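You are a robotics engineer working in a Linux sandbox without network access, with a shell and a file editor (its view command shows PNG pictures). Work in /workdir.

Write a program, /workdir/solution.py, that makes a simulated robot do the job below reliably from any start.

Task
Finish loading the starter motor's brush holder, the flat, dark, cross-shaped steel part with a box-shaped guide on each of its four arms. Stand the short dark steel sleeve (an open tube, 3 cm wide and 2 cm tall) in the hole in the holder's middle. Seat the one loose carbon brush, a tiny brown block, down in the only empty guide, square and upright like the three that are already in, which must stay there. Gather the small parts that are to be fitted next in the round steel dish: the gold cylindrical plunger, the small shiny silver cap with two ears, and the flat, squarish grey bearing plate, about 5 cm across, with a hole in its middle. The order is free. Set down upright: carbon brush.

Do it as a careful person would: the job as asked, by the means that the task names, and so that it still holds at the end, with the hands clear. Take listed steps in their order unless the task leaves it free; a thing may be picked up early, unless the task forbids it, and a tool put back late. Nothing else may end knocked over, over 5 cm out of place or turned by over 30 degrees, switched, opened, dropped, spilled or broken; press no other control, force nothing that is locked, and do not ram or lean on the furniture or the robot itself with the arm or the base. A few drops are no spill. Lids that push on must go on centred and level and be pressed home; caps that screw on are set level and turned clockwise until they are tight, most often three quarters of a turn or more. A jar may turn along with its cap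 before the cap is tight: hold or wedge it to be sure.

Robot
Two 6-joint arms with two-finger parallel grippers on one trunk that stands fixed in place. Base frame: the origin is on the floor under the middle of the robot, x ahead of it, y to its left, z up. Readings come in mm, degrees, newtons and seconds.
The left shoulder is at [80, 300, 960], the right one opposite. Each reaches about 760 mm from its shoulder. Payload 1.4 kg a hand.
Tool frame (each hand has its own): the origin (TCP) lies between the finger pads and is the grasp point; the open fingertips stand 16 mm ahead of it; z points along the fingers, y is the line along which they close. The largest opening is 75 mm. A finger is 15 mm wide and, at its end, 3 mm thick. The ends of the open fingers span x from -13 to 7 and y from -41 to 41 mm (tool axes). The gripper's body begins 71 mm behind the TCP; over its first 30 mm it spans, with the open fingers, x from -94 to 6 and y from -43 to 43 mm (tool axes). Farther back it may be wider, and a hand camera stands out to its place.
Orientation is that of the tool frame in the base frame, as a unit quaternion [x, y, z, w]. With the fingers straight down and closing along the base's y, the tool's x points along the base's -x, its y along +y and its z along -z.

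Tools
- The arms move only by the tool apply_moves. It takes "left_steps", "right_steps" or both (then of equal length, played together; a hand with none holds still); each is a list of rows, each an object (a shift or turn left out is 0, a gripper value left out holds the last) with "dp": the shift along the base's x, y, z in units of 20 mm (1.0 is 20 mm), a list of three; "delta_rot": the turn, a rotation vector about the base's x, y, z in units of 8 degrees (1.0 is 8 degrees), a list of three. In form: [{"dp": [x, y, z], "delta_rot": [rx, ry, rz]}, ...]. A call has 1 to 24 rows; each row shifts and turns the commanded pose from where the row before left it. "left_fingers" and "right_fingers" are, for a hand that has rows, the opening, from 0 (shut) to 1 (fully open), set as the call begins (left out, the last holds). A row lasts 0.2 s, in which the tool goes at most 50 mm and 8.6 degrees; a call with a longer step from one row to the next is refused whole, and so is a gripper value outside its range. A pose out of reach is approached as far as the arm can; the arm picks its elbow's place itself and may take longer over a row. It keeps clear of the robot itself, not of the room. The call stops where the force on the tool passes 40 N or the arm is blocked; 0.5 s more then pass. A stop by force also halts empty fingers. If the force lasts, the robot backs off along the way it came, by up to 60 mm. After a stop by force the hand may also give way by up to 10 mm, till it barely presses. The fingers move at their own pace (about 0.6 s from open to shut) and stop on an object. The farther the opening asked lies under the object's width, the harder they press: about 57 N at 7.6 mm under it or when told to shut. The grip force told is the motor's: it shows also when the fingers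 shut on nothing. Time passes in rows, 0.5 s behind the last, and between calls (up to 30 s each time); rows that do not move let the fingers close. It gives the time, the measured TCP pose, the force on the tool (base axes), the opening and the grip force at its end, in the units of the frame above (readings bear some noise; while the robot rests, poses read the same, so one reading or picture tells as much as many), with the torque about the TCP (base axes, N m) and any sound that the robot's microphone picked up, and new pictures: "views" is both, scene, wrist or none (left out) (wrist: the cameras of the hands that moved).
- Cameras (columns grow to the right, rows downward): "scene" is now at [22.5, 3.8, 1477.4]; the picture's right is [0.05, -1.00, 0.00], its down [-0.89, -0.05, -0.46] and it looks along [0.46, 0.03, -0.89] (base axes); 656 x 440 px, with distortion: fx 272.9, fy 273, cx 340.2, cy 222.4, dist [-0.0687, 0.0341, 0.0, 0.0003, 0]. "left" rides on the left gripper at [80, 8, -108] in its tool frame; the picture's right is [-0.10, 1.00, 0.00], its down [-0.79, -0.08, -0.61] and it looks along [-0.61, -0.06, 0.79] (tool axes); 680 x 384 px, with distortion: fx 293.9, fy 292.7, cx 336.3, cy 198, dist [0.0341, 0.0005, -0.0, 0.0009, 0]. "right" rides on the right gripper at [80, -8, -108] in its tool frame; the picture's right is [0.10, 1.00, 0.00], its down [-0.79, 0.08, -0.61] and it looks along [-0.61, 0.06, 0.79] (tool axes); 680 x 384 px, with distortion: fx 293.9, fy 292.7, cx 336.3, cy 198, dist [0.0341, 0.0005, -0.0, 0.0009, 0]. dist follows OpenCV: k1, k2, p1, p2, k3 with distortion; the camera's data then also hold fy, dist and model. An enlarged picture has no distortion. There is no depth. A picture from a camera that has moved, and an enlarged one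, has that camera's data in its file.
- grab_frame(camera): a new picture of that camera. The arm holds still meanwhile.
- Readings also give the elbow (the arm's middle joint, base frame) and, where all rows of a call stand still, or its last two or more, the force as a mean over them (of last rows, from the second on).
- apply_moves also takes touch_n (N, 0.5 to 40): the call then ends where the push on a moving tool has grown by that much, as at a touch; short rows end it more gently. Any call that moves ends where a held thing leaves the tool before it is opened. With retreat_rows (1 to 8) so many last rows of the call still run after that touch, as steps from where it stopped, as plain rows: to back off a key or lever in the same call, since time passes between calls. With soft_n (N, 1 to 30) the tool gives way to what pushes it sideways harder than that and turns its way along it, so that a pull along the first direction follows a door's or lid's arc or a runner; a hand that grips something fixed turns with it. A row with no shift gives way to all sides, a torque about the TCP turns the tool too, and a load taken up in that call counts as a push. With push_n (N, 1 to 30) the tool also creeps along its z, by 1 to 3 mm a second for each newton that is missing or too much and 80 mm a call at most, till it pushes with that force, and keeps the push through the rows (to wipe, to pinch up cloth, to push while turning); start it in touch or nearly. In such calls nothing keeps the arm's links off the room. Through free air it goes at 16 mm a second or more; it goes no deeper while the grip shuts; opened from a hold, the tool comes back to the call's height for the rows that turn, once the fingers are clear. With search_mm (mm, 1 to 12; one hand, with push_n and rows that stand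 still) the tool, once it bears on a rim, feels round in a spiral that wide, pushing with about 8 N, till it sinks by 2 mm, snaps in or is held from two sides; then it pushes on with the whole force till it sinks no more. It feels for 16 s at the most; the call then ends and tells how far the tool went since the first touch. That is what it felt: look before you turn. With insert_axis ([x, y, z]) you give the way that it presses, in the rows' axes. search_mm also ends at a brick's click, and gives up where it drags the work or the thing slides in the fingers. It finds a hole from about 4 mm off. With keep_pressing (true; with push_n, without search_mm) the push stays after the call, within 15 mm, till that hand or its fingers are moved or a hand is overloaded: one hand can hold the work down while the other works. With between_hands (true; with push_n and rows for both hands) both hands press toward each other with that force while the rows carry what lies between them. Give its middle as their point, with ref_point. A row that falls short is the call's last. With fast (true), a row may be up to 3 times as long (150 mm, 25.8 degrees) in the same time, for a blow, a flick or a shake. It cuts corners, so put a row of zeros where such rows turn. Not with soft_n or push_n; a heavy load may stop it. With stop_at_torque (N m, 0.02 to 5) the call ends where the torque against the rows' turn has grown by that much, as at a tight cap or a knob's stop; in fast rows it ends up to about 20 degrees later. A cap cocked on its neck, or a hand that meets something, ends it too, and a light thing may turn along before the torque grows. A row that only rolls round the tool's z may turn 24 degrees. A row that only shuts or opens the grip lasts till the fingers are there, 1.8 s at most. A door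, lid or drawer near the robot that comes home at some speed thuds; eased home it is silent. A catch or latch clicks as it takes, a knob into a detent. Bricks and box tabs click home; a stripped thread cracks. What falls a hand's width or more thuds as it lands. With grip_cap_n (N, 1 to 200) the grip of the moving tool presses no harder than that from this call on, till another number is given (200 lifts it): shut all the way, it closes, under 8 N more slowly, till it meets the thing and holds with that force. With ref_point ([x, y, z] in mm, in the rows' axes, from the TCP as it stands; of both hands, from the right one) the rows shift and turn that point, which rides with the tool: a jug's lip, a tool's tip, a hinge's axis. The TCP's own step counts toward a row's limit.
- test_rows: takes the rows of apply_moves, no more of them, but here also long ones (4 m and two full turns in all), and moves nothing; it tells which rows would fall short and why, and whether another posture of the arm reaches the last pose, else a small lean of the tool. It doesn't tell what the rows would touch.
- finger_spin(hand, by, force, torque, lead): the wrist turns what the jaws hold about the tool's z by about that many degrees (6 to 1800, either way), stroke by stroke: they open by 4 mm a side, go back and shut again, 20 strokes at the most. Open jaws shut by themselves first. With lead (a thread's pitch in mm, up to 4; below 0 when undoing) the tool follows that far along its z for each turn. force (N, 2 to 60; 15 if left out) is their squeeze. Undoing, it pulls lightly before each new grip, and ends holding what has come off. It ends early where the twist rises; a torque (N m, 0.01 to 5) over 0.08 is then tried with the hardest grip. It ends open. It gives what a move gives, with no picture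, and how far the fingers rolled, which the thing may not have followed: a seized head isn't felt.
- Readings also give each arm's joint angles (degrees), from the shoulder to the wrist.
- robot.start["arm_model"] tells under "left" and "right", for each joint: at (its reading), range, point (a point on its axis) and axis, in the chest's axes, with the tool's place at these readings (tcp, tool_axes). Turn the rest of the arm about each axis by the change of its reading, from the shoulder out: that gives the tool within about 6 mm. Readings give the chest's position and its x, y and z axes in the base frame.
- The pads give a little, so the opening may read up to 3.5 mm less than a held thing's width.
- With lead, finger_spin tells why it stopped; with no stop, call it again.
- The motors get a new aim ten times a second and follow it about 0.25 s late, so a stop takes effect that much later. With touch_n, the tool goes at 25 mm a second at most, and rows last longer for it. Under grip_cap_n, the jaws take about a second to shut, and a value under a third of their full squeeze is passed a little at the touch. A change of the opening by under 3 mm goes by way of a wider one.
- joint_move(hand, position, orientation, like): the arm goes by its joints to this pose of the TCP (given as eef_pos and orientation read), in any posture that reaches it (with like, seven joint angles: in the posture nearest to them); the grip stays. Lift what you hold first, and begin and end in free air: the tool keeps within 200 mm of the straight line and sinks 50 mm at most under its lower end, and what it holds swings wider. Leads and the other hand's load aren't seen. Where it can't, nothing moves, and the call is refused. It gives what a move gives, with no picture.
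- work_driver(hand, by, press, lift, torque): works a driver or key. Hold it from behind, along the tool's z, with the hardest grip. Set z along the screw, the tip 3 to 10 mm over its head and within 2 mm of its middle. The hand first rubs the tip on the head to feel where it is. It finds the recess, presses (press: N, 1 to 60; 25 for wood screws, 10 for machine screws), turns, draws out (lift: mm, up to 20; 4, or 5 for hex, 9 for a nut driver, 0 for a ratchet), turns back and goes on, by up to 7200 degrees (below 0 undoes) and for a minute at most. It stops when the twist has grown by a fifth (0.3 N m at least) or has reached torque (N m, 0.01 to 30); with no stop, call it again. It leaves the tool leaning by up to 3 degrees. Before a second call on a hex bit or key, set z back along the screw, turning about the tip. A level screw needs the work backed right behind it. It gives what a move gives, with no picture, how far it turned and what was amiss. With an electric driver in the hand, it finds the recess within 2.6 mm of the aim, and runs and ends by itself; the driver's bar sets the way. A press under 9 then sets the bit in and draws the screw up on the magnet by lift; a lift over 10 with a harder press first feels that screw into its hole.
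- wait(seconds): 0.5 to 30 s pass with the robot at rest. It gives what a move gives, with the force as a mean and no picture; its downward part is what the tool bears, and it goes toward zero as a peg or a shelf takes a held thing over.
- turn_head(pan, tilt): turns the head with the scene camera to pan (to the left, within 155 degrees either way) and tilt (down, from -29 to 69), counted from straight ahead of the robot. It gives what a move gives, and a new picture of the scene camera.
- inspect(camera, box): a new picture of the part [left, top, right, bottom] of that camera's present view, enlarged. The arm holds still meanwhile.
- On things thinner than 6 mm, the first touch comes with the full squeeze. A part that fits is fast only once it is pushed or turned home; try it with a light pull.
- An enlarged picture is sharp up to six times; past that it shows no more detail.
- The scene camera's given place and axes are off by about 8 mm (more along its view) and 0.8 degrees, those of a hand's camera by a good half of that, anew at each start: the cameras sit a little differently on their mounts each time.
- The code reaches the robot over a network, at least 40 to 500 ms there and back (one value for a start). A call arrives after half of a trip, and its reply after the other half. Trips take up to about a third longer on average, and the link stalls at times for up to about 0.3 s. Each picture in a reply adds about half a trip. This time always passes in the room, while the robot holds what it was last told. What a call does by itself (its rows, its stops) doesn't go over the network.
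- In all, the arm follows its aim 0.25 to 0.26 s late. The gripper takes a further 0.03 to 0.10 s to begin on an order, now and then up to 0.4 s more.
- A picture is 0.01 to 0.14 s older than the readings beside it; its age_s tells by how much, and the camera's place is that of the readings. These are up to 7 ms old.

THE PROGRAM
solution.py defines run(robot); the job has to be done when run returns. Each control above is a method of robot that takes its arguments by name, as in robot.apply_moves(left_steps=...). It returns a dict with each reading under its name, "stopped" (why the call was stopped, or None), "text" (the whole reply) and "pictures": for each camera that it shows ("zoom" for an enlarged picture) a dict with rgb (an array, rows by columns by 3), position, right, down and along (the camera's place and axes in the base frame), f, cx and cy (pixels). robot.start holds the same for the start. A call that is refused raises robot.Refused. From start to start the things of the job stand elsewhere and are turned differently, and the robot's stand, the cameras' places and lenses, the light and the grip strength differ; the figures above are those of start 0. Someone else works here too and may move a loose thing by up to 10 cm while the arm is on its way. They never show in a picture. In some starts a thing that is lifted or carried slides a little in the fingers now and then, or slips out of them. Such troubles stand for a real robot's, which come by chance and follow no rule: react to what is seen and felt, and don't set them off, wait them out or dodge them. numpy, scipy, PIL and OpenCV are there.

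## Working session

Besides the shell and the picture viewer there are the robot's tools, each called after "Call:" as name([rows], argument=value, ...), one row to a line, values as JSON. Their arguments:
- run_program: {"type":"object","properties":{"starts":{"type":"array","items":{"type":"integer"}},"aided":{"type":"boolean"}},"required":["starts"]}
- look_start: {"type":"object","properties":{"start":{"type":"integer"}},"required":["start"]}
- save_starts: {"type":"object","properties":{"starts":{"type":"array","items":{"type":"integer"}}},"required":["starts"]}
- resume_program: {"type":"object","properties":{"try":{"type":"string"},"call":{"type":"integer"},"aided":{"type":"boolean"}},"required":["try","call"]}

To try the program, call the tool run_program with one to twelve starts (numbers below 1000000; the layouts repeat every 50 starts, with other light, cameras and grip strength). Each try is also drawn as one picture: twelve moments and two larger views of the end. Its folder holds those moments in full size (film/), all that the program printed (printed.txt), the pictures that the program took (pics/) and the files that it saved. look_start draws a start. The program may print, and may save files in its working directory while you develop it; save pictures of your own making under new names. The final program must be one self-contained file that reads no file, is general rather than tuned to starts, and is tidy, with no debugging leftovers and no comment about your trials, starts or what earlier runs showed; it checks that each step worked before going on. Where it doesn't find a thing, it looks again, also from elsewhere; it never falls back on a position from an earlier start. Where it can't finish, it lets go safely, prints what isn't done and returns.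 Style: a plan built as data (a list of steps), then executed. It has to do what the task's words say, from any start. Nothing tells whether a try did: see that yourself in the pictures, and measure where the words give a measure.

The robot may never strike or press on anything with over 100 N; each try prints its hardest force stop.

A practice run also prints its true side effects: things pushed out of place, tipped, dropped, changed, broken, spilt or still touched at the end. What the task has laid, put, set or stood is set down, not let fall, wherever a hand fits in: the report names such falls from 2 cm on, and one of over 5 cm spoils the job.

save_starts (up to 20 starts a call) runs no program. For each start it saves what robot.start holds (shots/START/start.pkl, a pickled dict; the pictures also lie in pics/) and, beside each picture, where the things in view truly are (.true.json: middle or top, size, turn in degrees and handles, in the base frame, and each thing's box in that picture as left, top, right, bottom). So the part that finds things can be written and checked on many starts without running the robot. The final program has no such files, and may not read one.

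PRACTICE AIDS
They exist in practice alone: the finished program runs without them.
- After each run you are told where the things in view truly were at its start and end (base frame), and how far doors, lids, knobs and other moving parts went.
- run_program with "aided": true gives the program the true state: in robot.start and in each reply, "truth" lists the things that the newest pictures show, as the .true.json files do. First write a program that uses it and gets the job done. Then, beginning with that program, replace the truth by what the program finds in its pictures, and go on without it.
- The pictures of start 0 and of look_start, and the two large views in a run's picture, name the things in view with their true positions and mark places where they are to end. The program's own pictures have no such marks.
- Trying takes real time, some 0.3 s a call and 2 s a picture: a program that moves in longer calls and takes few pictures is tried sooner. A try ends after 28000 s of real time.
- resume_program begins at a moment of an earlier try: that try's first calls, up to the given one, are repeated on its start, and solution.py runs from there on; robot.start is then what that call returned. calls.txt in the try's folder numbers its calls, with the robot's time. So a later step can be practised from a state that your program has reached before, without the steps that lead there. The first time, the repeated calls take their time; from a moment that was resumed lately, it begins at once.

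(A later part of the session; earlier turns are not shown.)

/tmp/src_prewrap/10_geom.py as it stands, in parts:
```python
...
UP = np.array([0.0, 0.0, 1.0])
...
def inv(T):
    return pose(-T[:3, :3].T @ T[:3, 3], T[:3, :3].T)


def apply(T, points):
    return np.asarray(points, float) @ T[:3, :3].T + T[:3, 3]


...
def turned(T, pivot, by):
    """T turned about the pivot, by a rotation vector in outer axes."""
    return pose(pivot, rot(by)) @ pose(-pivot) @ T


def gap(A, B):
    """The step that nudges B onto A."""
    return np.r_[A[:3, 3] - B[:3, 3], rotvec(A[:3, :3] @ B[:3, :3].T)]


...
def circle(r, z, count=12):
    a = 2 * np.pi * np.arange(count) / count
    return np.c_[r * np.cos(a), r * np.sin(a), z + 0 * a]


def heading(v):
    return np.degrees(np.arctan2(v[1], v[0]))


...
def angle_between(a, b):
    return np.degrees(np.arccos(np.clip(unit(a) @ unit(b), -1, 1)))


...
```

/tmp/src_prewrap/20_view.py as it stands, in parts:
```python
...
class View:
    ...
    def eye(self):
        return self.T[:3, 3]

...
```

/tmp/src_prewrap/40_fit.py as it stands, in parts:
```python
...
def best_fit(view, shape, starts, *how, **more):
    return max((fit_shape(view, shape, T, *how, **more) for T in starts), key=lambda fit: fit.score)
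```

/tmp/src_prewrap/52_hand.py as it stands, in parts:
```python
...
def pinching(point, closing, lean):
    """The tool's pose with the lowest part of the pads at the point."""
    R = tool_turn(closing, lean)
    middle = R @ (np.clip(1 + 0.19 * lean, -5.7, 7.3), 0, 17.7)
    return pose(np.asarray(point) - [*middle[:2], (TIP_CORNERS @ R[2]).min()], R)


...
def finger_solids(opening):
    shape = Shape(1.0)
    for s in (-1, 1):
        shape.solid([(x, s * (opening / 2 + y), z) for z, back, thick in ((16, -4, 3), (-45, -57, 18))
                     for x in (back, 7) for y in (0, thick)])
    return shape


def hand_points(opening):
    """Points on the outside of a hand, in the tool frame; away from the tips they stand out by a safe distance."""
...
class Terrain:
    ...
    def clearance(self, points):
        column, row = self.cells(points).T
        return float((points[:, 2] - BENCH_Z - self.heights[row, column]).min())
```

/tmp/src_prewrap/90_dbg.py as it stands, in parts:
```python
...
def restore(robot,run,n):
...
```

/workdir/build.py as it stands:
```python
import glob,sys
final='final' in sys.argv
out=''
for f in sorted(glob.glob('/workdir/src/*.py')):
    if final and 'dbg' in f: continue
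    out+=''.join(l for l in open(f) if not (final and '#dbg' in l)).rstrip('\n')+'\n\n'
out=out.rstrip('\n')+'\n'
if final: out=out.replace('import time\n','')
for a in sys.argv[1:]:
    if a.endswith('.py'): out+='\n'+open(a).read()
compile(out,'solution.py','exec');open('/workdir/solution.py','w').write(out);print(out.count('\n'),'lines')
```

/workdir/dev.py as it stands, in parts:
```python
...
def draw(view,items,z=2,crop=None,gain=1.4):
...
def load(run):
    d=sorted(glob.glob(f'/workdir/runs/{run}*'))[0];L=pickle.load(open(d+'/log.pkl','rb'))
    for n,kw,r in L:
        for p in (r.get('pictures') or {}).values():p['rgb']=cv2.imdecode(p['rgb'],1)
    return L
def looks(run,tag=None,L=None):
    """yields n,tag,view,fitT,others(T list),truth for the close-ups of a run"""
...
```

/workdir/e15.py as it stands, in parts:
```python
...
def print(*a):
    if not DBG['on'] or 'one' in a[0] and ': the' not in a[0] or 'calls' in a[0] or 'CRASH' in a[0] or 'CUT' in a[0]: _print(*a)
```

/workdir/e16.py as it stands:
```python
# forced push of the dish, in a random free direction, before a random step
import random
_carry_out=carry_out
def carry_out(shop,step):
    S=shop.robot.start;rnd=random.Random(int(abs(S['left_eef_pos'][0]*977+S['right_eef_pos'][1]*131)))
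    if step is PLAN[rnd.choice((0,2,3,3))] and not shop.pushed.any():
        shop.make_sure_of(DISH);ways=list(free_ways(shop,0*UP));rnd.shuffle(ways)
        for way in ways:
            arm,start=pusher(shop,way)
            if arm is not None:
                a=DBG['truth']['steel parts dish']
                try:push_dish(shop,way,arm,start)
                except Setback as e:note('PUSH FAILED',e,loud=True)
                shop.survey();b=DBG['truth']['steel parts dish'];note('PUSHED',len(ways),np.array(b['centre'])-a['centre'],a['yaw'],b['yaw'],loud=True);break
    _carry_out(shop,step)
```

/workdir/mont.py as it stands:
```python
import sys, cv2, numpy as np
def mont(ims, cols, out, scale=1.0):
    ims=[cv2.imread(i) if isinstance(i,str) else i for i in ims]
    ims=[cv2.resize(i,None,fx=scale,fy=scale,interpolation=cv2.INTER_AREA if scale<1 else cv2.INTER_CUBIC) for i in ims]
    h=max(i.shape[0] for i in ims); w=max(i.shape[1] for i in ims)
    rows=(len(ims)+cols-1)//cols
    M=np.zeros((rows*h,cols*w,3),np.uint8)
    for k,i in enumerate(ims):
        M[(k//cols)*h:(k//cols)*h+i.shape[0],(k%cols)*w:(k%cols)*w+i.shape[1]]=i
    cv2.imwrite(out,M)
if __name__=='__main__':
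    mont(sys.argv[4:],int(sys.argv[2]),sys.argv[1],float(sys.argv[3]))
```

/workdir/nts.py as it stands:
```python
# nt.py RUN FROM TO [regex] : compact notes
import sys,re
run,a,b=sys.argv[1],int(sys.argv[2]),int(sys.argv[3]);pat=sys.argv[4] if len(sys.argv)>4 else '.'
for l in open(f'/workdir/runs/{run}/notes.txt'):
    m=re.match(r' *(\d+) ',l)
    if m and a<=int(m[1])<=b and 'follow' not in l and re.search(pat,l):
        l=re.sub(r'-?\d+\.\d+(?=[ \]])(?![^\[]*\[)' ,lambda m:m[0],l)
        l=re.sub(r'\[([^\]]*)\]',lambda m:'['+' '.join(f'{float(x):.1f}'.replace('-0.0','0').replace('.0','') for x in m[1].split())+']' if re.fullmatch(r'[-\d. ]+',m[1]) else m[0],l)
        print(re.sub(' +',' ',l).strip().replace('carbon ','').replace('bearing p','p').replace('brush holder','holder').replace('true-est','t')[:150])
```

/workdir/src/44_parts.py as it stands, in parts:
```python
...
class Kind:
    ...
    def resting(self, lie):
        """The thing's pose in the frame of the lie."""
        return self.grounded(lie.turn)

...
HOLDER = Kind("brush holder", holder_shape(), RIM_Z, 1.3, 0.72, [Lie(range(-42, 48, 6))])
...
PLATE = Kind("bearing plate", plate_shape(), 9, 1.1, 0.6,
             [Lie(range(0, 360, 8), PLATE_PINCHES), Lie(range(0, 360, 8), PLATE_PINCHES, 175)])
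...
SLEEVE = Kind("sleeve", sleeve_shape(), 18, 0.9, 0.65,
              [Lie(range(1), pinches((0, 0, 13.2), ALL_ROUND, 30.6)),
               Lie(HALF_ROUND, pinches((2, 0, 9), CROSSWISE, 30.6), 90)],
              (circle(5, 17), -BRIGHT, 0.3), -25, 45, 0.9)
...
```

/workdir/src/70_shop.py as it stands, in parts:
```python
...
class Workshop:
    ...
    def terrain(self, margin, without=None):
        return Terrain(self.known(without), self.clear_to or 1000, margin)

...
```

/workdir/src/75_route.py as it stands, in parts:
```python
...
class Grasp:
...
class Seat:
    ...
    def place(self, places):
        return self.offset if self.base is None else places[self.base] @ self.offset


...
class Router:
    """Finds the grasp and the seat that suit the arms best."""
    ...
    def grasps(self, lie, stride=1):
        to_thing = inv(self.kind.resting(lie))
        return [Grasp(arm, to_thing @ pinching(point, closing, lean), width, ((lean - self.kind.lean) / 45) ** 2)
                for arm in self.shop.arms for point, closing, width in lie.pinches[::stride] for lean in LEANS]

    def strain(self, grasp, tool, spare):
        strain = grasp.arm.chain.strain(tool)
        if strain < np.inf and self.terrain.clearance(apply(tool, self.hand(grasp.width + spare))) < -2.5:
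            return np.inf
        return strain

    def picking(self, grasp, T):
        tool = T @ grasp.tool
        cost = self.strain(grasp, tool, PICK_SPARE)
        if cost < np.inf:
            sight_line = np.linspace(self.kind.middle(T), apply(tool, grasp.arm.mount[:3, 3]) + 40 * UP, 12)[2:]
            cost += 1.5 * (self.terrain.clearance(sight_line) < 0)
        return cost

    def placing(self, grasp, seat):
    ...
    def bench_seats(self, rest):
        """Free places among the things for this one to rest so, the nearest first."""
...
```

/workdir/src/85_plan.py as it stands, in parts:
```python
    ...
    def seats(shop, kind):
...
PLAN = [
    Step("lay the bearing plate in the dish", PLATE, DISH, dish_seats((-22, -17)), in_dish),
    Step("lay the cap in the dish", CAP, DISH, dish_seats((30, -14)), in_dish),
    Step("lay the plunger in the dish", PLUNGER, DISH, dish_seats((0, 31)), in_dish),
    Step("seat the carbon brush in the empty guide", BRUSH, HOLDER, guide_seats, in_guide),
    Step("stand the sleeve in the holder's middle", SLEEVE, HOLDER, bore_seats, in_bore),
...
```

```bash
cd /workdir && sed -i 's/free_ways(shop,0\*UP)/free_shifts(shop,shop.places[DISH][:3,3]+rot((0,0,rnd.uniform(0,360)))[:,0])/; s/shop.survey();b=DBG/b=DBG/' e16.py && python build.py e16.py && nproc && time python t59.py d 200 | cut -c1-150 | head -40
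```

```text
2137 lines
2
('bearing plate', 'FAIL') 2
('bearing plate', 'free') 15
('bearing plate', 'pushed') 10
('cap', 'free') 21
('cap', 'pushed') 7
('carbon brush', 'FAIL') 6
('carbon brush', 'free') 6
('carbon brush', 'pushed') 26
('plunger', 'FAIL') 6
('plunger', 'free') 17
('plunger', 'pushed') 12
('sleeve', 'free') 29
('sleeve', 'pushed') 13
plunger 16 no hand gets at the plunger gap 14 thing [ 610.00  121.00] yaw 56 base [ 520.00   50.00] 1s
carbon brush 21 no hand gets at the carbon brush gap 6 thing [ 617.00  114.00] yaw -17 base [ 570.00   50.00] 0s
carbon brush 52 no hand gets at the carbon brush gap 12 thing [ 650.00   78.00] yaw -19 base [ 570.00  100.00] 1s
carbon brush 92 no hand gets at the carbon brush gap 18 thing [ 659.00  167.00] yaw 120 base [ 570.00  150.00] 1s
bearing plate 111 no hand gets at the bearing plate gap 7 thing [ 606.00  104.00] yaw -123 base [ 520.00   50.00] 1s
bearing plate 112 no hand gets at the bearing plate gap 6 thing [614.00  -8.00] yaw -62 base [ 514.00    2.00] 1s
carbon brush 123 no hand gets at the carbon brush gap 8 thing [ 567.00  168.00] yaw 66 base [ 486.00  165.00] 1s
plunger 135 no hand gets at the plunger gap 16 thing [607.00 -15.00] yaw 93 base [ 520.00   50.00] 2s
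plunger 139 no hand gets at the plunger gap 25 thing [ 621.00  266.00] yaw -87 base [ 570.00  150.00] 2s
carbon brush 140 no hand gets at the carbon brush gap 5 thing [ 612.00  166.00] yaw -7 base [ 570.00  100.00] 1s
carbon brush 144 no hand gets at the carbon brush gap 13 thing [ 657.00   43.00] yaw 33 base [ 570.00   50.00] 1s
plunger 169 no hand gets at the plunger gap 12 thing [ 551.00    9.00] yaw 37 base [ 611.00  106.00] 1s
plunger 190 no hand gets at the plunger gap 27 thing [ 648.00  154.00] yaw -136 base [ 570.00   50.00] 1s
plunger 193 no hand gets at the plunger gap 15 thing [ 611.00  208.00] yaw 47 base [ 570.00  100.00] 2s
real	3m13.349s
user	5m58.321s
sys	0m0.575s
```

Call:
run_program(starts=[89,90,91,92], aided=true)

```text
start 89: the program ran to its end; ended at 426 s after 203 calls; force stops 0; side effects: none; picture: runs/034_start89/film.png
truly, at the start (base frame, mm): keeper sleeve middle [377.0, -9.0, 809.0], turned -129.0 degrees; bore of the brush holder top [520.0, -100.0, 800.0], turned -90.0 degrees; worn carbon brush middle [385.0, -277.0, 807.0], turned -69.0 degrees; right brush guide top [520.0, -126.0, 803.0], turned -90.0 degrees; solenoid plunger middle [383.0, 140.0, 809.0], turned 74.0 degrees; dish top [570.0, 100.0, 814.0], turned -90.0 degrees; shaft cap middle [585.0, -35.0, 807.0], turned -89.0 degrees; bearing plate middle [568.0, 281.0, 804.0], turned 155.0 degrees; steel parts dish middle [570.0, 100.0, 821.0], turned -90.0 degrees; carbon brush middle [495.0, -100.0, 810.0], turned -90.0 degrees; carbon brush middle [520.0, -74.0, 810.0], turned -90.0 degrees; brush holder middle [520.0, -100.0, 806.0], turned -90.0 degrees; carbon brush middle [546.0, -100.0, 810.0], turned -90.0 degrees
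truly, at the end (base frame, mm): keeper sleeve middle [520.0, -101.0, 809.0], turned -145.0 degrees; bore of the brush holder top [520.0, -100.0, 800.0], turned -90.0 degrees; worn carbon brush middle [521.0, -125.0, 810.0], turned -90.0 degrees; right brush guide top [520.0, -126.0, 803.0], turned -90.0 degrees; solenoid plunger middle [554.0, 159.0, 823.0], turned 138.0 degrees; dish top [543.0, 132.0, 814.0], turned -91.0 degrees; shaft cap middle [563.0, 109.0, 821.0], turned -92.0 degrees; bearing plate middle [515.0, 125.0, 818.0], turned 178.0 degrees; steel parts dish middle [543.0, 132.0, 821.0], turned -91.0 degrees
truly, parts that move: tester switch turns from -18 (shut) to 18 (open) degrees: -17.9 at the start, -17.9 to -17.9 on the way, -17.9 at the end; centre plate turns from 0 (shut) to 360 (open) degrees: 0 at the start, 0 to 0 on the way, 0 at the end; spring coil slides from 0 (shut) to 5 (open) mm: 0 at the start, 0 to 0 on the way, 0 at the end
 67 push right [-25.46  25.46   0.00] [ 616.98   21.35  840.44] lean 49 closing 150 dish [ 560.16   98.58  800.32]
 96 pushed [-25.06  27.47  -0.30]
 96 PUSHED 7 [-27.00  32.00   0.00] -90.0 -91.0
All steps are done.
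203 calls 203 pics 103 wall 319 cpu 88 MB 354

start 90: the program ran to its end; ended at 568 s after 253 calls; force stops 0; side effects: none; picture: runs/034_start90/film.png
truly, at the start (base frame, mm): keeper sleeve middle [514.0, 32.0, 809.0], turned -112.0 degrees; bore of the brush holder top [520.0, -50.0, 800.0], turned -90.0 degrees; worn carbon brush middle [522.0, -185.0, 807.0], turned -50.0 degrees; right brush guide top [520.0, -76.0, 803.0], turned -90.0 degrees; solenoid plunger middle [443.0, 42.0, 809.0], turned -105.0 degrees; dish top [524.0, 180.0, 814.0], turned -82.0 degrees; shaft cap middle [596.0, -130.0, 807.0], turned -29.0 degrees; bearing plate middle [599.0, 315.0, 804.0], turned 37.0 degrees; steel parts dish middle [524.0, 180.0, 821.0], turned -82.0 degrees; carbon brush middle [495.0, -50.0, 810.0], turned -90.0 degrees; brush holder middle [520.0, -50.0, 806.0], turned -90.0 degrees; carbon brush middle [546.0, -50.0, 810.0], turned -90.0 degrees; carbon brush middle [520.0, -24.0, 810.0], turned -90.0 degrees; scrap of emery cloth middle [712.0, -115.0, 806.0], its own corners [[696.0, -72.0, 805.0], [692.0, -157.0, 807.0], [729.0, -158.0, 806.0], [732.0, -74.0, 807.0]], 94% lying open
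truly, at the end (base frame, mm): keeper sleeve middle [520.0, -50.0, 809.0], turned -156.0 degrees; bore of the brush holder top [520.0, -50.0, 800.0], turned -90.0 degrees; worn carbon brush middle [521.0, -75.0, 810.0], turned 90.0 degrees; right brush guide top [520.0, -76.0, 803.0], turned -90.0 degrees; solenoid plunger middle [567.0, 209.0, 823.0], turned -33.0 degrees; dish top [557.0, 177.0, 814.0], turned -87.0 degrees; shaft cap middle [579.0, 157.0, 821.0], turned -23.0 degrees; bearing plate middle [529.0, 167.0, 818.0], turned 26.0 degrees; steel parts dish middle [557.0, 177.0, 821.0], turned -87.0 degrees
truly, parts that move: tester switch turns from -18 (shut) to 18 (open) degrees: -17.9 at the start, -17.9 to -17.9 on the way, -17.9 at the end; drive pinion slides from 0 (shut) to 15 (open) mm: -0 at the start, -0 to -0 on the way, -0 at the end; centre plate turns from 0 (shut) to 360 (open) degrees: 0 at the start, 0 to 0 on the way, 0 at the end; spring coil slides from 0 (shut) to 5 (open) mm: 0 at the start, 0 to 0 on the way, 0 at the end
 13 push left [ 36.00   0.00   0.00] [ 420.61  190.60  840.70] lean 0 closing 0 dish [ 513.61  185.10  800.00]
 39 pushed [32.27 -4.99  0.00]
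 39 PUSHED 8 [32.00 -3.00  0.00] -82.0 -87.0
All steps are done.
253 calls 253 pics 117 wall 401 cpu 105 MB 365

start 91: the program ran to its end; ended at 573 s after 299 calls; force stops 0; side effects: none; picture: runs/034_start91/film.png
truly, at the start (base frame, mm): keeper sleeve middle [422.0, 83.0, 809.0], turned -41.0 degrees; bore of the brush holder top [570.0, -100.0, 800.0], turned -90.0 degrees; worn carbon brush middle [586.0, -237.0, 807.0], turned 21.0 degrees; right brush guide top [570.0, -126.0, 803.0], turned -90.0 degrees; solenoid plunger middle [438.0, 11.0, 809.0], turned -179.0 degrees; dish top [604.0, 42.0, 814.0], turned -7.0 degrees; shaft cap middle [654.0, -88.0, 807.0], turned 20.0 degrees; bearing plate middle [518.0, 366.0, 804.0], turned -3.0 degrees; steel parts dish middle [604.0, 42.0, 821.0], turned -7.0 degrees; carbon brush middle [545.0, -100.0, 810.0], turned -90.0 degrees; brush holder middle [570.0, -100.0, 806.0], turned -90.0 degrees; carbon brush middle [596.0, -100.0, 810.0], turned -90.0 degrees; carbon brush middle [570.0, -74.0, 810.0], turned -90.0 degrees; scrap of emery cloth middle [762.0, -165.0, 806.0], its own corners [[746.0, -122.0, 805.0], [742.0, -207.0, 807.0], [779.0, -208.0, 806.0], [782.0, -124.0, 807.0]], 94% lying open; tester switch middle [768.0, 532.0, 824.0], turned to -17.9 degrees (shut -18.0, open 18.0)
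truly, at the end (base frame, mm): keeper sleeve middle [569.0, -100.0, 810.0], turned -67.0 degrees; bore of the brush holder top [570.0, -100.0, 800.0], turned -90.0 degrees; worn carbon brush middle [570.0, -125.0, 810.0], turned 90.0 degrees; right brush guide top [570.0, -125.0, 803.0], turned -90.0 degrees; solenoid plunger middle [619.0, 101.0, 824.0], turned 180.0 degrees; dish top [606.0, 75.0, 814.0], turned -3.0 degrees; shaft cap middle [626.0, 48.0, 821.0], turned 29.0 degrees; bearing plate middle [518.0, 366.0, 804.0], turned -3.0 degrees; steel parts dish middle [606.0, 75.0, 821.0], turned -3.0 degrees
truly, parts that move: tester switch turns from -18 (shut) to 18 (open) degrees: -17.9 at the start, -17.9 to -17.9 on the way, -17.9 at the end; centre plate turns from 0 (shut) to 360 (open) degrees: 0 at the start, 0 to 0 on the way, 0 at the end; spring coil slides from 0 (shut) to 5 (open) mm: 0 at the start, 0 to 0 on the way, 0 at the end
lay the bearing plate in the dish: no hand gets the bearing plate to its place
lay the bearing plate in the dish: no room can be made for the bearing plate
 94 push right [  0.00  36.00   0.00] [597.24 -60.75 841.29] lean 49 closing 120 dish [ 608.90   37.46  801.17]
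115 pushed [ 2.79 30.80 -1.15]
115 PUSHED 7 [  2.00  33.00   0.00] -7.0 -3.0
stand the sleeve in the holder's middle: stopped in row 18 (right hand): the held thing left the tool; the commanded pose is now the measured one
lay the bearing plate in the dish: no hand gets the bearing plate to its place
lay the bearing plate in the dish: no room can be made for the bearing plate
lay the bearing plate in the dish: no hand gets the bearing plate to its place
lay the bearing plate in the dish: no room can be made for the bearing plate
Not done: lay the bearing plate in the dish
299 calls 299 pics 185 wall 482 cpu 165 MB 386

start 92: the program ran to its end; ended at 459 s after 211 calls; force stops 0; side effects: none; picture: runs/034_start92/film.png
truly, at the start (base frame, mm): keeper sleeve middle [425.0, -15.0, 809.0], turned 127.0 degrees; bore of the brush holder top [570.0, -150.0, 800.0], turned -90.0 degrees; worn carbon brush middle [433.0, -192.0, 807.0], turned 91.0 degrees; right brush guide top [570.0, -176.0, 803.0], turned -90.0 degrees; solenoid plunger middle [451.0, 95.0, 809.0], turned -57.0 degrees; dish top [620.0, 50.0, 814.0], turned -90.0 degrees; shaft cap middle [653.0, -111.0, 807.0], turned -31.0 degrees; bearing plate middle [540.0, 263.0, 804.0], turned -163.0 degrees; steel parts dish middle [620.0, 50.0, 821.0], turned -90.0 degrees; carbon brush middle [545.0, -150.0, 810.0], turned -90.0 degrees; carbon brush middle [570.0, -124.0, 810.0], turned -90.0 degrees; brush holder middle [570.0, -150.0, 806.0], turned -90.0 degrees; carbon brush middle [596.0, -150.0, 810.0], turned -90.0 degrees
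truly, at the end (base frame, mm): keeper sleeve middle [570.0, -150.0, 809.0], turned 112.0 degrees; bore of the brush holder top [570.0, -150.0, 800.0], turned -90.0 degrees; worn carbon brush middle [569.0, -175.0, 810.0], turned 90.0 degrees; right brush guide top [570.0, -176.0, 803.0], turned -90.0 degrees; solenoid plunger middle [661.0, 97.0, 824.0], turned -24.0 degrees; dish top [643.0, 72.0, 814.0], turned -89.0 degrees; shaft cap middle [661.0, 46.0, 821.0], turned -30.0 degrees; bearing plate middle [613.0, 63.0, 818.0], turned -163.0 degrees; steel parts dish middle [643.0, 72.0, 821.0], turned -89.0 degrees
truly, parts that move: tester switch turns from -18 (shut) to 18 (open) degrees: -17.9 at the start, -17.9 to -17.9 on the way, -17.9 at the end; spring coil slides from 0 (shut) to 5 (open) mm: 0 at the start, 0 to 0 on the way, 0 at the end; centre plate turns from 0 (shut) to 360 (open) degrees: 0 at the start, 0 to 0 on the way, 0 at the end; shift fork turns from 0 (shut) to 22 (open) degrees: -0 at the start, -0 to -0 on the way, -0 at the end; drive pinion slides from 0 (shut) to 15 (open) mm: -0 at the start, -0 to -0 on the way, -0 at the end
 76 push left [ 25.46  25.46   0.00] [539.71  -4.13 840.59] lean 49 closing 60 dish [ 616.93   52.69  800.47]
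 97 pushed [22.06 23.27 -0.49]
 97 PUSHED 5 [ 23.00  22.00   0.00] -90.0 -89.0
All steps are done.
211 calls 211 pics 109 wall 346 cpu 94 MB 363
```

```bash
cd /workdir; python nts.py 034_start91 0 300 'SETBACK|route|spot (plate|bear|dish)|test|off seat|sight sleeve' | head -50; python - <<'E'
import pickle
log=pickle.load(open('/workdir/runs/034_start91/log.pkl','rb'))
for n,kw,r in log[::-1]:
    t=[t for t in r.get('truth') or [] if 'sleeve' in t['name']]
    if t: print(t);break
E
```

```text
14 spot dish 0.59 [609.6 35.6 800] 0 | t [-5.6 6.4 0 -7]
14 spot plate 0.58 [525.9 361.9 800] -3 | t [-7.9 4.1 0 -0.1]
14 SETBACK lay the plate in the dish no hand gets the plate to its place
22 spot dish 0.58 [609.7 35.6 800] -26 | t [-5.7 6.3 0 18.7]
22 spot plate 0.57 [525.8 361.9 800] -3 | t [-7.8 4.1 0 0]
22 SETBACK lay the plate in the dish no room can be made for the plate
30 spot dish 0.58 [609.7 35.6 800] -26 | t [-5.7 6.3 0 18.7]
30 spot plate 0.57 [525.8 361.9 800] -3 | t [-7.8 4.1 0 0]
30 route cap 1.59 right lean 49 closing 102 dish [28 -16 13] 20
61 test cap [27.9 -16.2 13.2 0 0.1 20.5]
61 route plunger 1.02 left lean 37 closing 91 dish [0 32 13] -160
94 test plunger [1 33.6 13.1 -0.6 -0.1 -159.9]
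115 spot dish 0.57 [611.7 68.3 800] -26 | t [-5.7 6.7 0 22.7]
115 spot plate 0.57 [525.8 361.9 800] -3 | t [-7.8 4.1 0 0]
115 route brush 3.85 right lean 30 closing 112 [495 -190 800] 90
136 route brush 3.61 right lean -35 closing 1 holder [26 0 3] 180
160 off seat [-1.5 1.4 18.9 0.5 0.4 0.1]
164 off seat [0.1 -1.3 14.9 -0.4 0 -0.1]
165 off seat [-0.7 1.5 10 0.5 0 0.1]
169 off seat [-0.9 1.7 18.5 0.2 0 0.2]
173 off seat [-0.3 -1.7 15 -0.1 0.2 0]
177 off seat [0.2 0.7 16.6 0 0 0]
178 off seat [0.7 1.4 7.2 0.2 -0.1 0]
182 off seat [-1.2 0.1 5.8 0.1 0.4 0.1]
187 test brush [25.2 0.5 3.8 -0.3 0.4 -179.7]
187 route sleeve 2.11 right lean -35 closing -105 holder [0 0 0] 60
193 sight sleeve 0.57 [-0.7 0.1 0.6 0 0 0] | t [-6 3.8 -0.6 -41]
196 sight sleeve 0.67 [0.2 0.1 0.1 0 0.1 0] | t [-6.3 3.7 -0.7 -41]
213 off seat [1.7 2.1 19.2 0.3 0.1 0.1]
217 off seat [-0.8 1.2 17.7 0.1 -0.1 -0.1]
218 off seat [0.1 3 12.2 1 0 0]
222 off seat [-0.4 1 19.7 0.8 0 0.1]
223 SETBACK stand the sleeve in the holder's middle stopped in row 18 (right hand): the held thing left the tool; the commanded pose is now the measur
236 spot dish 0.57 [611.7 68.3 800] -26 | t [-5.7 6.7 0 22.7]
236 spot plate 0.57 [525.8 361.9 800] -3 | t [-7.8 4.1 0 0]
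241 sight sleeve 0.39 [0.6 0.9 -0.1 0 0.4 0] | t [-5.9 3.2 0.1 -36.8]
242 sight sleeve 0.28 [-0.4 0.1 0.6 -0.3 1.1 -1.5] LIE1 | t [-5.2 4.2 -15.7 -161.6]
242 test sleeve [-1.5 0.6 -0.1 -0.3 0.3 60.2]
251 spot dish 0.57 [611.7 68.3 800] -26 | t [-5.7 6.7 0 22.7]
251 spot plate 0.57 [525.8 361.9 800] -3 | t [-7.8 4.1 0 0]
251 test cap [27.9 -16.2 13.2 0 0.1 20.5]
251 test plunger [1 33.6 13.1 -0.6 -0.1 -159.9]
251 test brush [25.2 0.5 3.8 -0.3 0.4 -179.7]
251 test sleeve [-1.5 0.6 -0.1 -0.3 0.3 60.2]
251 SETBACK lay the plate in the dish no hand gets the plate to its place
259 spot dish 0.57 [611.7 68.3 800] -26 | t [-5.7 6.7 0 22.7]
259 spot plate 0.57 [525.8 361.9 800] -3 | t [-7.8 4.1 0 0]
259 SETBACK lay the plate in the dish no room can be made for the plate
267 spot dish 0.57 [611.7 68.3 800] -26 | t [-5.7 6.7 0 22.7]
267 spot plate 0.57 [525.8 361.9 800] -3 | t [-7.8 4.1 0 0]
[{'name': 'keeper sleeve', 'centre': [569.0, -100.0, 810.0], 'size': [30.0, 30.0, 18.0], 'yaw': -67.0, 'tilt': 6, 'foot_top_z': [800.0, 821.0]}]
```

```bash
cd /workdir && cat > t71.py <<'E'
from dev import *
import dev,sys
dev.note=lambda *a,**k:None
class R0:
    Refused=Exception
    def __init__(s,run):
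        s.start=load(run)[0][2]
run,n=sys.argv[1],int(sys.argv[2])
shop=restore(R0(run),run,n)
for k,T in shop.places.items():print(k.name,T[:3,3],round(heading(T[:3,0])))
print(shop.clear_to)
r=Router(shop,PLATE);seats=PLAN[0].seats(shop,PLATE);print(len(seats),[s.offset[:2,3].tolist() for s in seats][:4])
G=r.grasps(r.lie)
for g in G:
    p=r.picking(g,r.T);c=[r.placing(g,s) for s in seats];reach=min(g.arm.chain.strain(s.place(shop.places)@g.tool) for s in seats)
    lean=round(np.degrees(np.arcsin(-(r.T@g.tool)[2,0])))
    if reach<np.inf or p<np.inf and lean>25: print(g.arm.side,lean,round(heading((r.T@g.tool)[:3,1])),g.width,'pick %.1f place %.1f reach %.1f'%(p,min(c),reach))
print(len(r.bench_seats(PLATE.resting(r.lie))))
E
ls runs/034_start91/cp*; python t71.py 034_start91 $(ls runs/034_start91/cp* | sed 's/.*cp//;s/.pkl//' | sort -n | head -1)
```

```text
runs/034_start91/cp115.pkl
runs/034_start91/cp136.pkl
runs/034_start91/cp14.pkl
runs/034_start91/cp187.pkl
runs/034_start91/cp22.pkl
runs/034_start91/cp251.pkl
runs/034_start91/cp259.pkl
runs/034_start91/cp275.pkl
runs/034_start91/cp283.pkl
runs/034_start91/cp30.pkl
runs/034_start91/cp61.pkl
brush holder [ 574.32 -104.88  800.00] -90
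dish [ 609.57   35.62  800.00] -26
plunger [ 443.93    7.05  800.01] -178
bearing plate [ 525.90  361.87  799.99] -3
cap [657.99 -93.27 800.00] -18
sleeve [ 428.69   79.15  800.00] 0
carbon brush [ 588.80 -241.89  800.00] 19
708.5627408537359
18 [[-24.0, -16.0], [-24.0, -16.0], [-24.0, -16.0], [-24.0, -16.0]]
left -35 87 43 pick inf place inf reach 1.6
left -30 87 43 pick inf place inf reach 2.7
left 30 87 43 pick 0.0 place inf reach 0.7
left 37 87 43 pick 0.0 place inf reach 0.0
left 42 87 43 pick 0.0 place inf reach 0.0
left 46 87 43 pick 0.0 place inf reach 0.0
left 49 87 43 pick 0.0 place inf reach 0.0
left -35 -93 43 pick inf place inf reach 1.6
left -30 -93 43 pick inf place inf reach 2.7
left 30 -93 43 pick inf place inf reach 0.7
left 37 -93 43 pick inf place inf reach 0.0
left 42 -93 43 pick inf place inf reach 0.0
left 46 -93 43 pick inf place inf reach 0.0
left 49 -93 43 pick inf place inf reach 0.0
left 30 -3 48.9 pick inf place inf reach 0.6
left 37 -3 48.9 pick inf place inf reach 0.0
left 42 -3 48.9 pick inf place inf reach 0.0
left 46 -3 48.9 pick inf place inf reach 0.0
left 49 -3 48.9 pick inf place inf reach 0.0
left 30 177 48.9 pick 0.1 place inf reach 1.0
left 37 177 48.9 pick 0.1 place inf reach 0.1
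left 42 177 48.9 pick 0.1 place inf reach 0.0
left 46 177 48.9 pick 0.1 place inf reach 0.0
left 49 177 48.9 pick 0.1 place inf reach 0.0
right 37 87 43 pick inf place inf reach 0.7
right 42 87 43 pick inf place inf reach 0.1
right 46 87 43 pick inf place inf reach 0.0
right 49 87 43 pick inf place inf reach 0.0
right 37 -93 43 pick inf place inf reach 0.7
right 42 -93 43 pick inf place inf reach 0.1
right 46 -93 43 pick inf place inf reach 0.0
right 49 -93 43 pick inf place inf reach 0.0
right 37 -3 48.9 pick inf place inf reach 0.6
right 42 -3 48.9 pick inf place inf reach 0.1
right 46 -3 48.9 pick inf place inf reach 0.0
right 49 -3 48.9 pick inf place inf reach 0.0
right 37 177 48.9 pick inf place inf reach 1.0
right 42 177 48.9 pick inf place inf reach 0.1
right 46 177 48.9 pick inf place inf reach 0.0
right 49 177 48.9 pick inf place inf reach 0.0
720
```

```bash
cd /workdir && cat >> t71.py <<'E'
print('----')
for lean in (20,25,30,33,37,42):
  g=Grasp(shop.arms[0],pinching((0,0,0),90,lean),43,0);row=[]
  for s in seats:
    tool=s.place(shop.places)@g.tool;st=g.arm.chain.strain(tool)
    if st<np.inf: row.append('%d:%.1f/%.0f'%(heading(s.offset[:3,0]),st,r.terrain.clearance(apply(tool,hand_points(50)))))
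  print(lean,*row)
E
python t71.py 034_start91 14 | sed -n '/----/,$p'; cat > t72.py <<'E'
from dev import *
run=sys.argv[1] if 0 else '034_start91'
import sys
ims=[]
for n,tg,v,T,oth,tr in looks(run):
    if n in (241,):
        others=[(finger_solids(v.width),oth[0]),(HOLDER.shape,oth[1])]
        starts=[turned(T,apply(T,18*UP),by) for by in (0*UP,*circle(6,0,8))]
        f=best_fit(v,SLEEVE.shape,starts,(2,2,1.5,4,4,8),(0.9,0.7,0.5,0.4),others)
        print(n,len(oth),f.score,gap(f.T,T),angle_between(f.T[:3,2],UP),gap(inv(oth[1])@f.T,np.eye(4)))
        cv2.imwrite('v/a.png',draw(v,[(SLEEVE.shape,T,others)],1.2));cv2.imwrite('v/b.png',draw(v,[(SLEEVE.shape,f.T,others)],1.2))
os.system('python mont.py v/m.png 2 1 v/a.png v/b.png')
E
sed -i 's/^run=.*/run="034_start91"/' t72.py; python t72.py
```

```text
----
20
25
30 0:0.7/-6 20:1.6/-6 -19:1.2/-16
33 0:0.2/-7 20:0.4/-7 -40:2.8/-16 -19:0.3/-16
37 0:0.0/-8 20:0.1/-8 40:0.7/-8 -40:0.4/-17 -19:0.1/-17
42 0:0.0/-10 20:0.0/-10 40:0.1/-10 -40:0.1/-18 -19:0.0/-18
241 3 0.6826643090902329 [-2.29 -1.05  1.55 -0.21  5.61  0.09] 5.9815857339179805 [-0.43 -1.64  1.49 -5.51  3.05 60.28]Traceback (most recent call last):
  File "/workdir/t72.py", line 7, in <module>
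    others=[(finger_solids(v.width),oth[0]),(HOLDER.shape,oth[1])]
                                    ~~~^^^
IndexError: list index out of range
```

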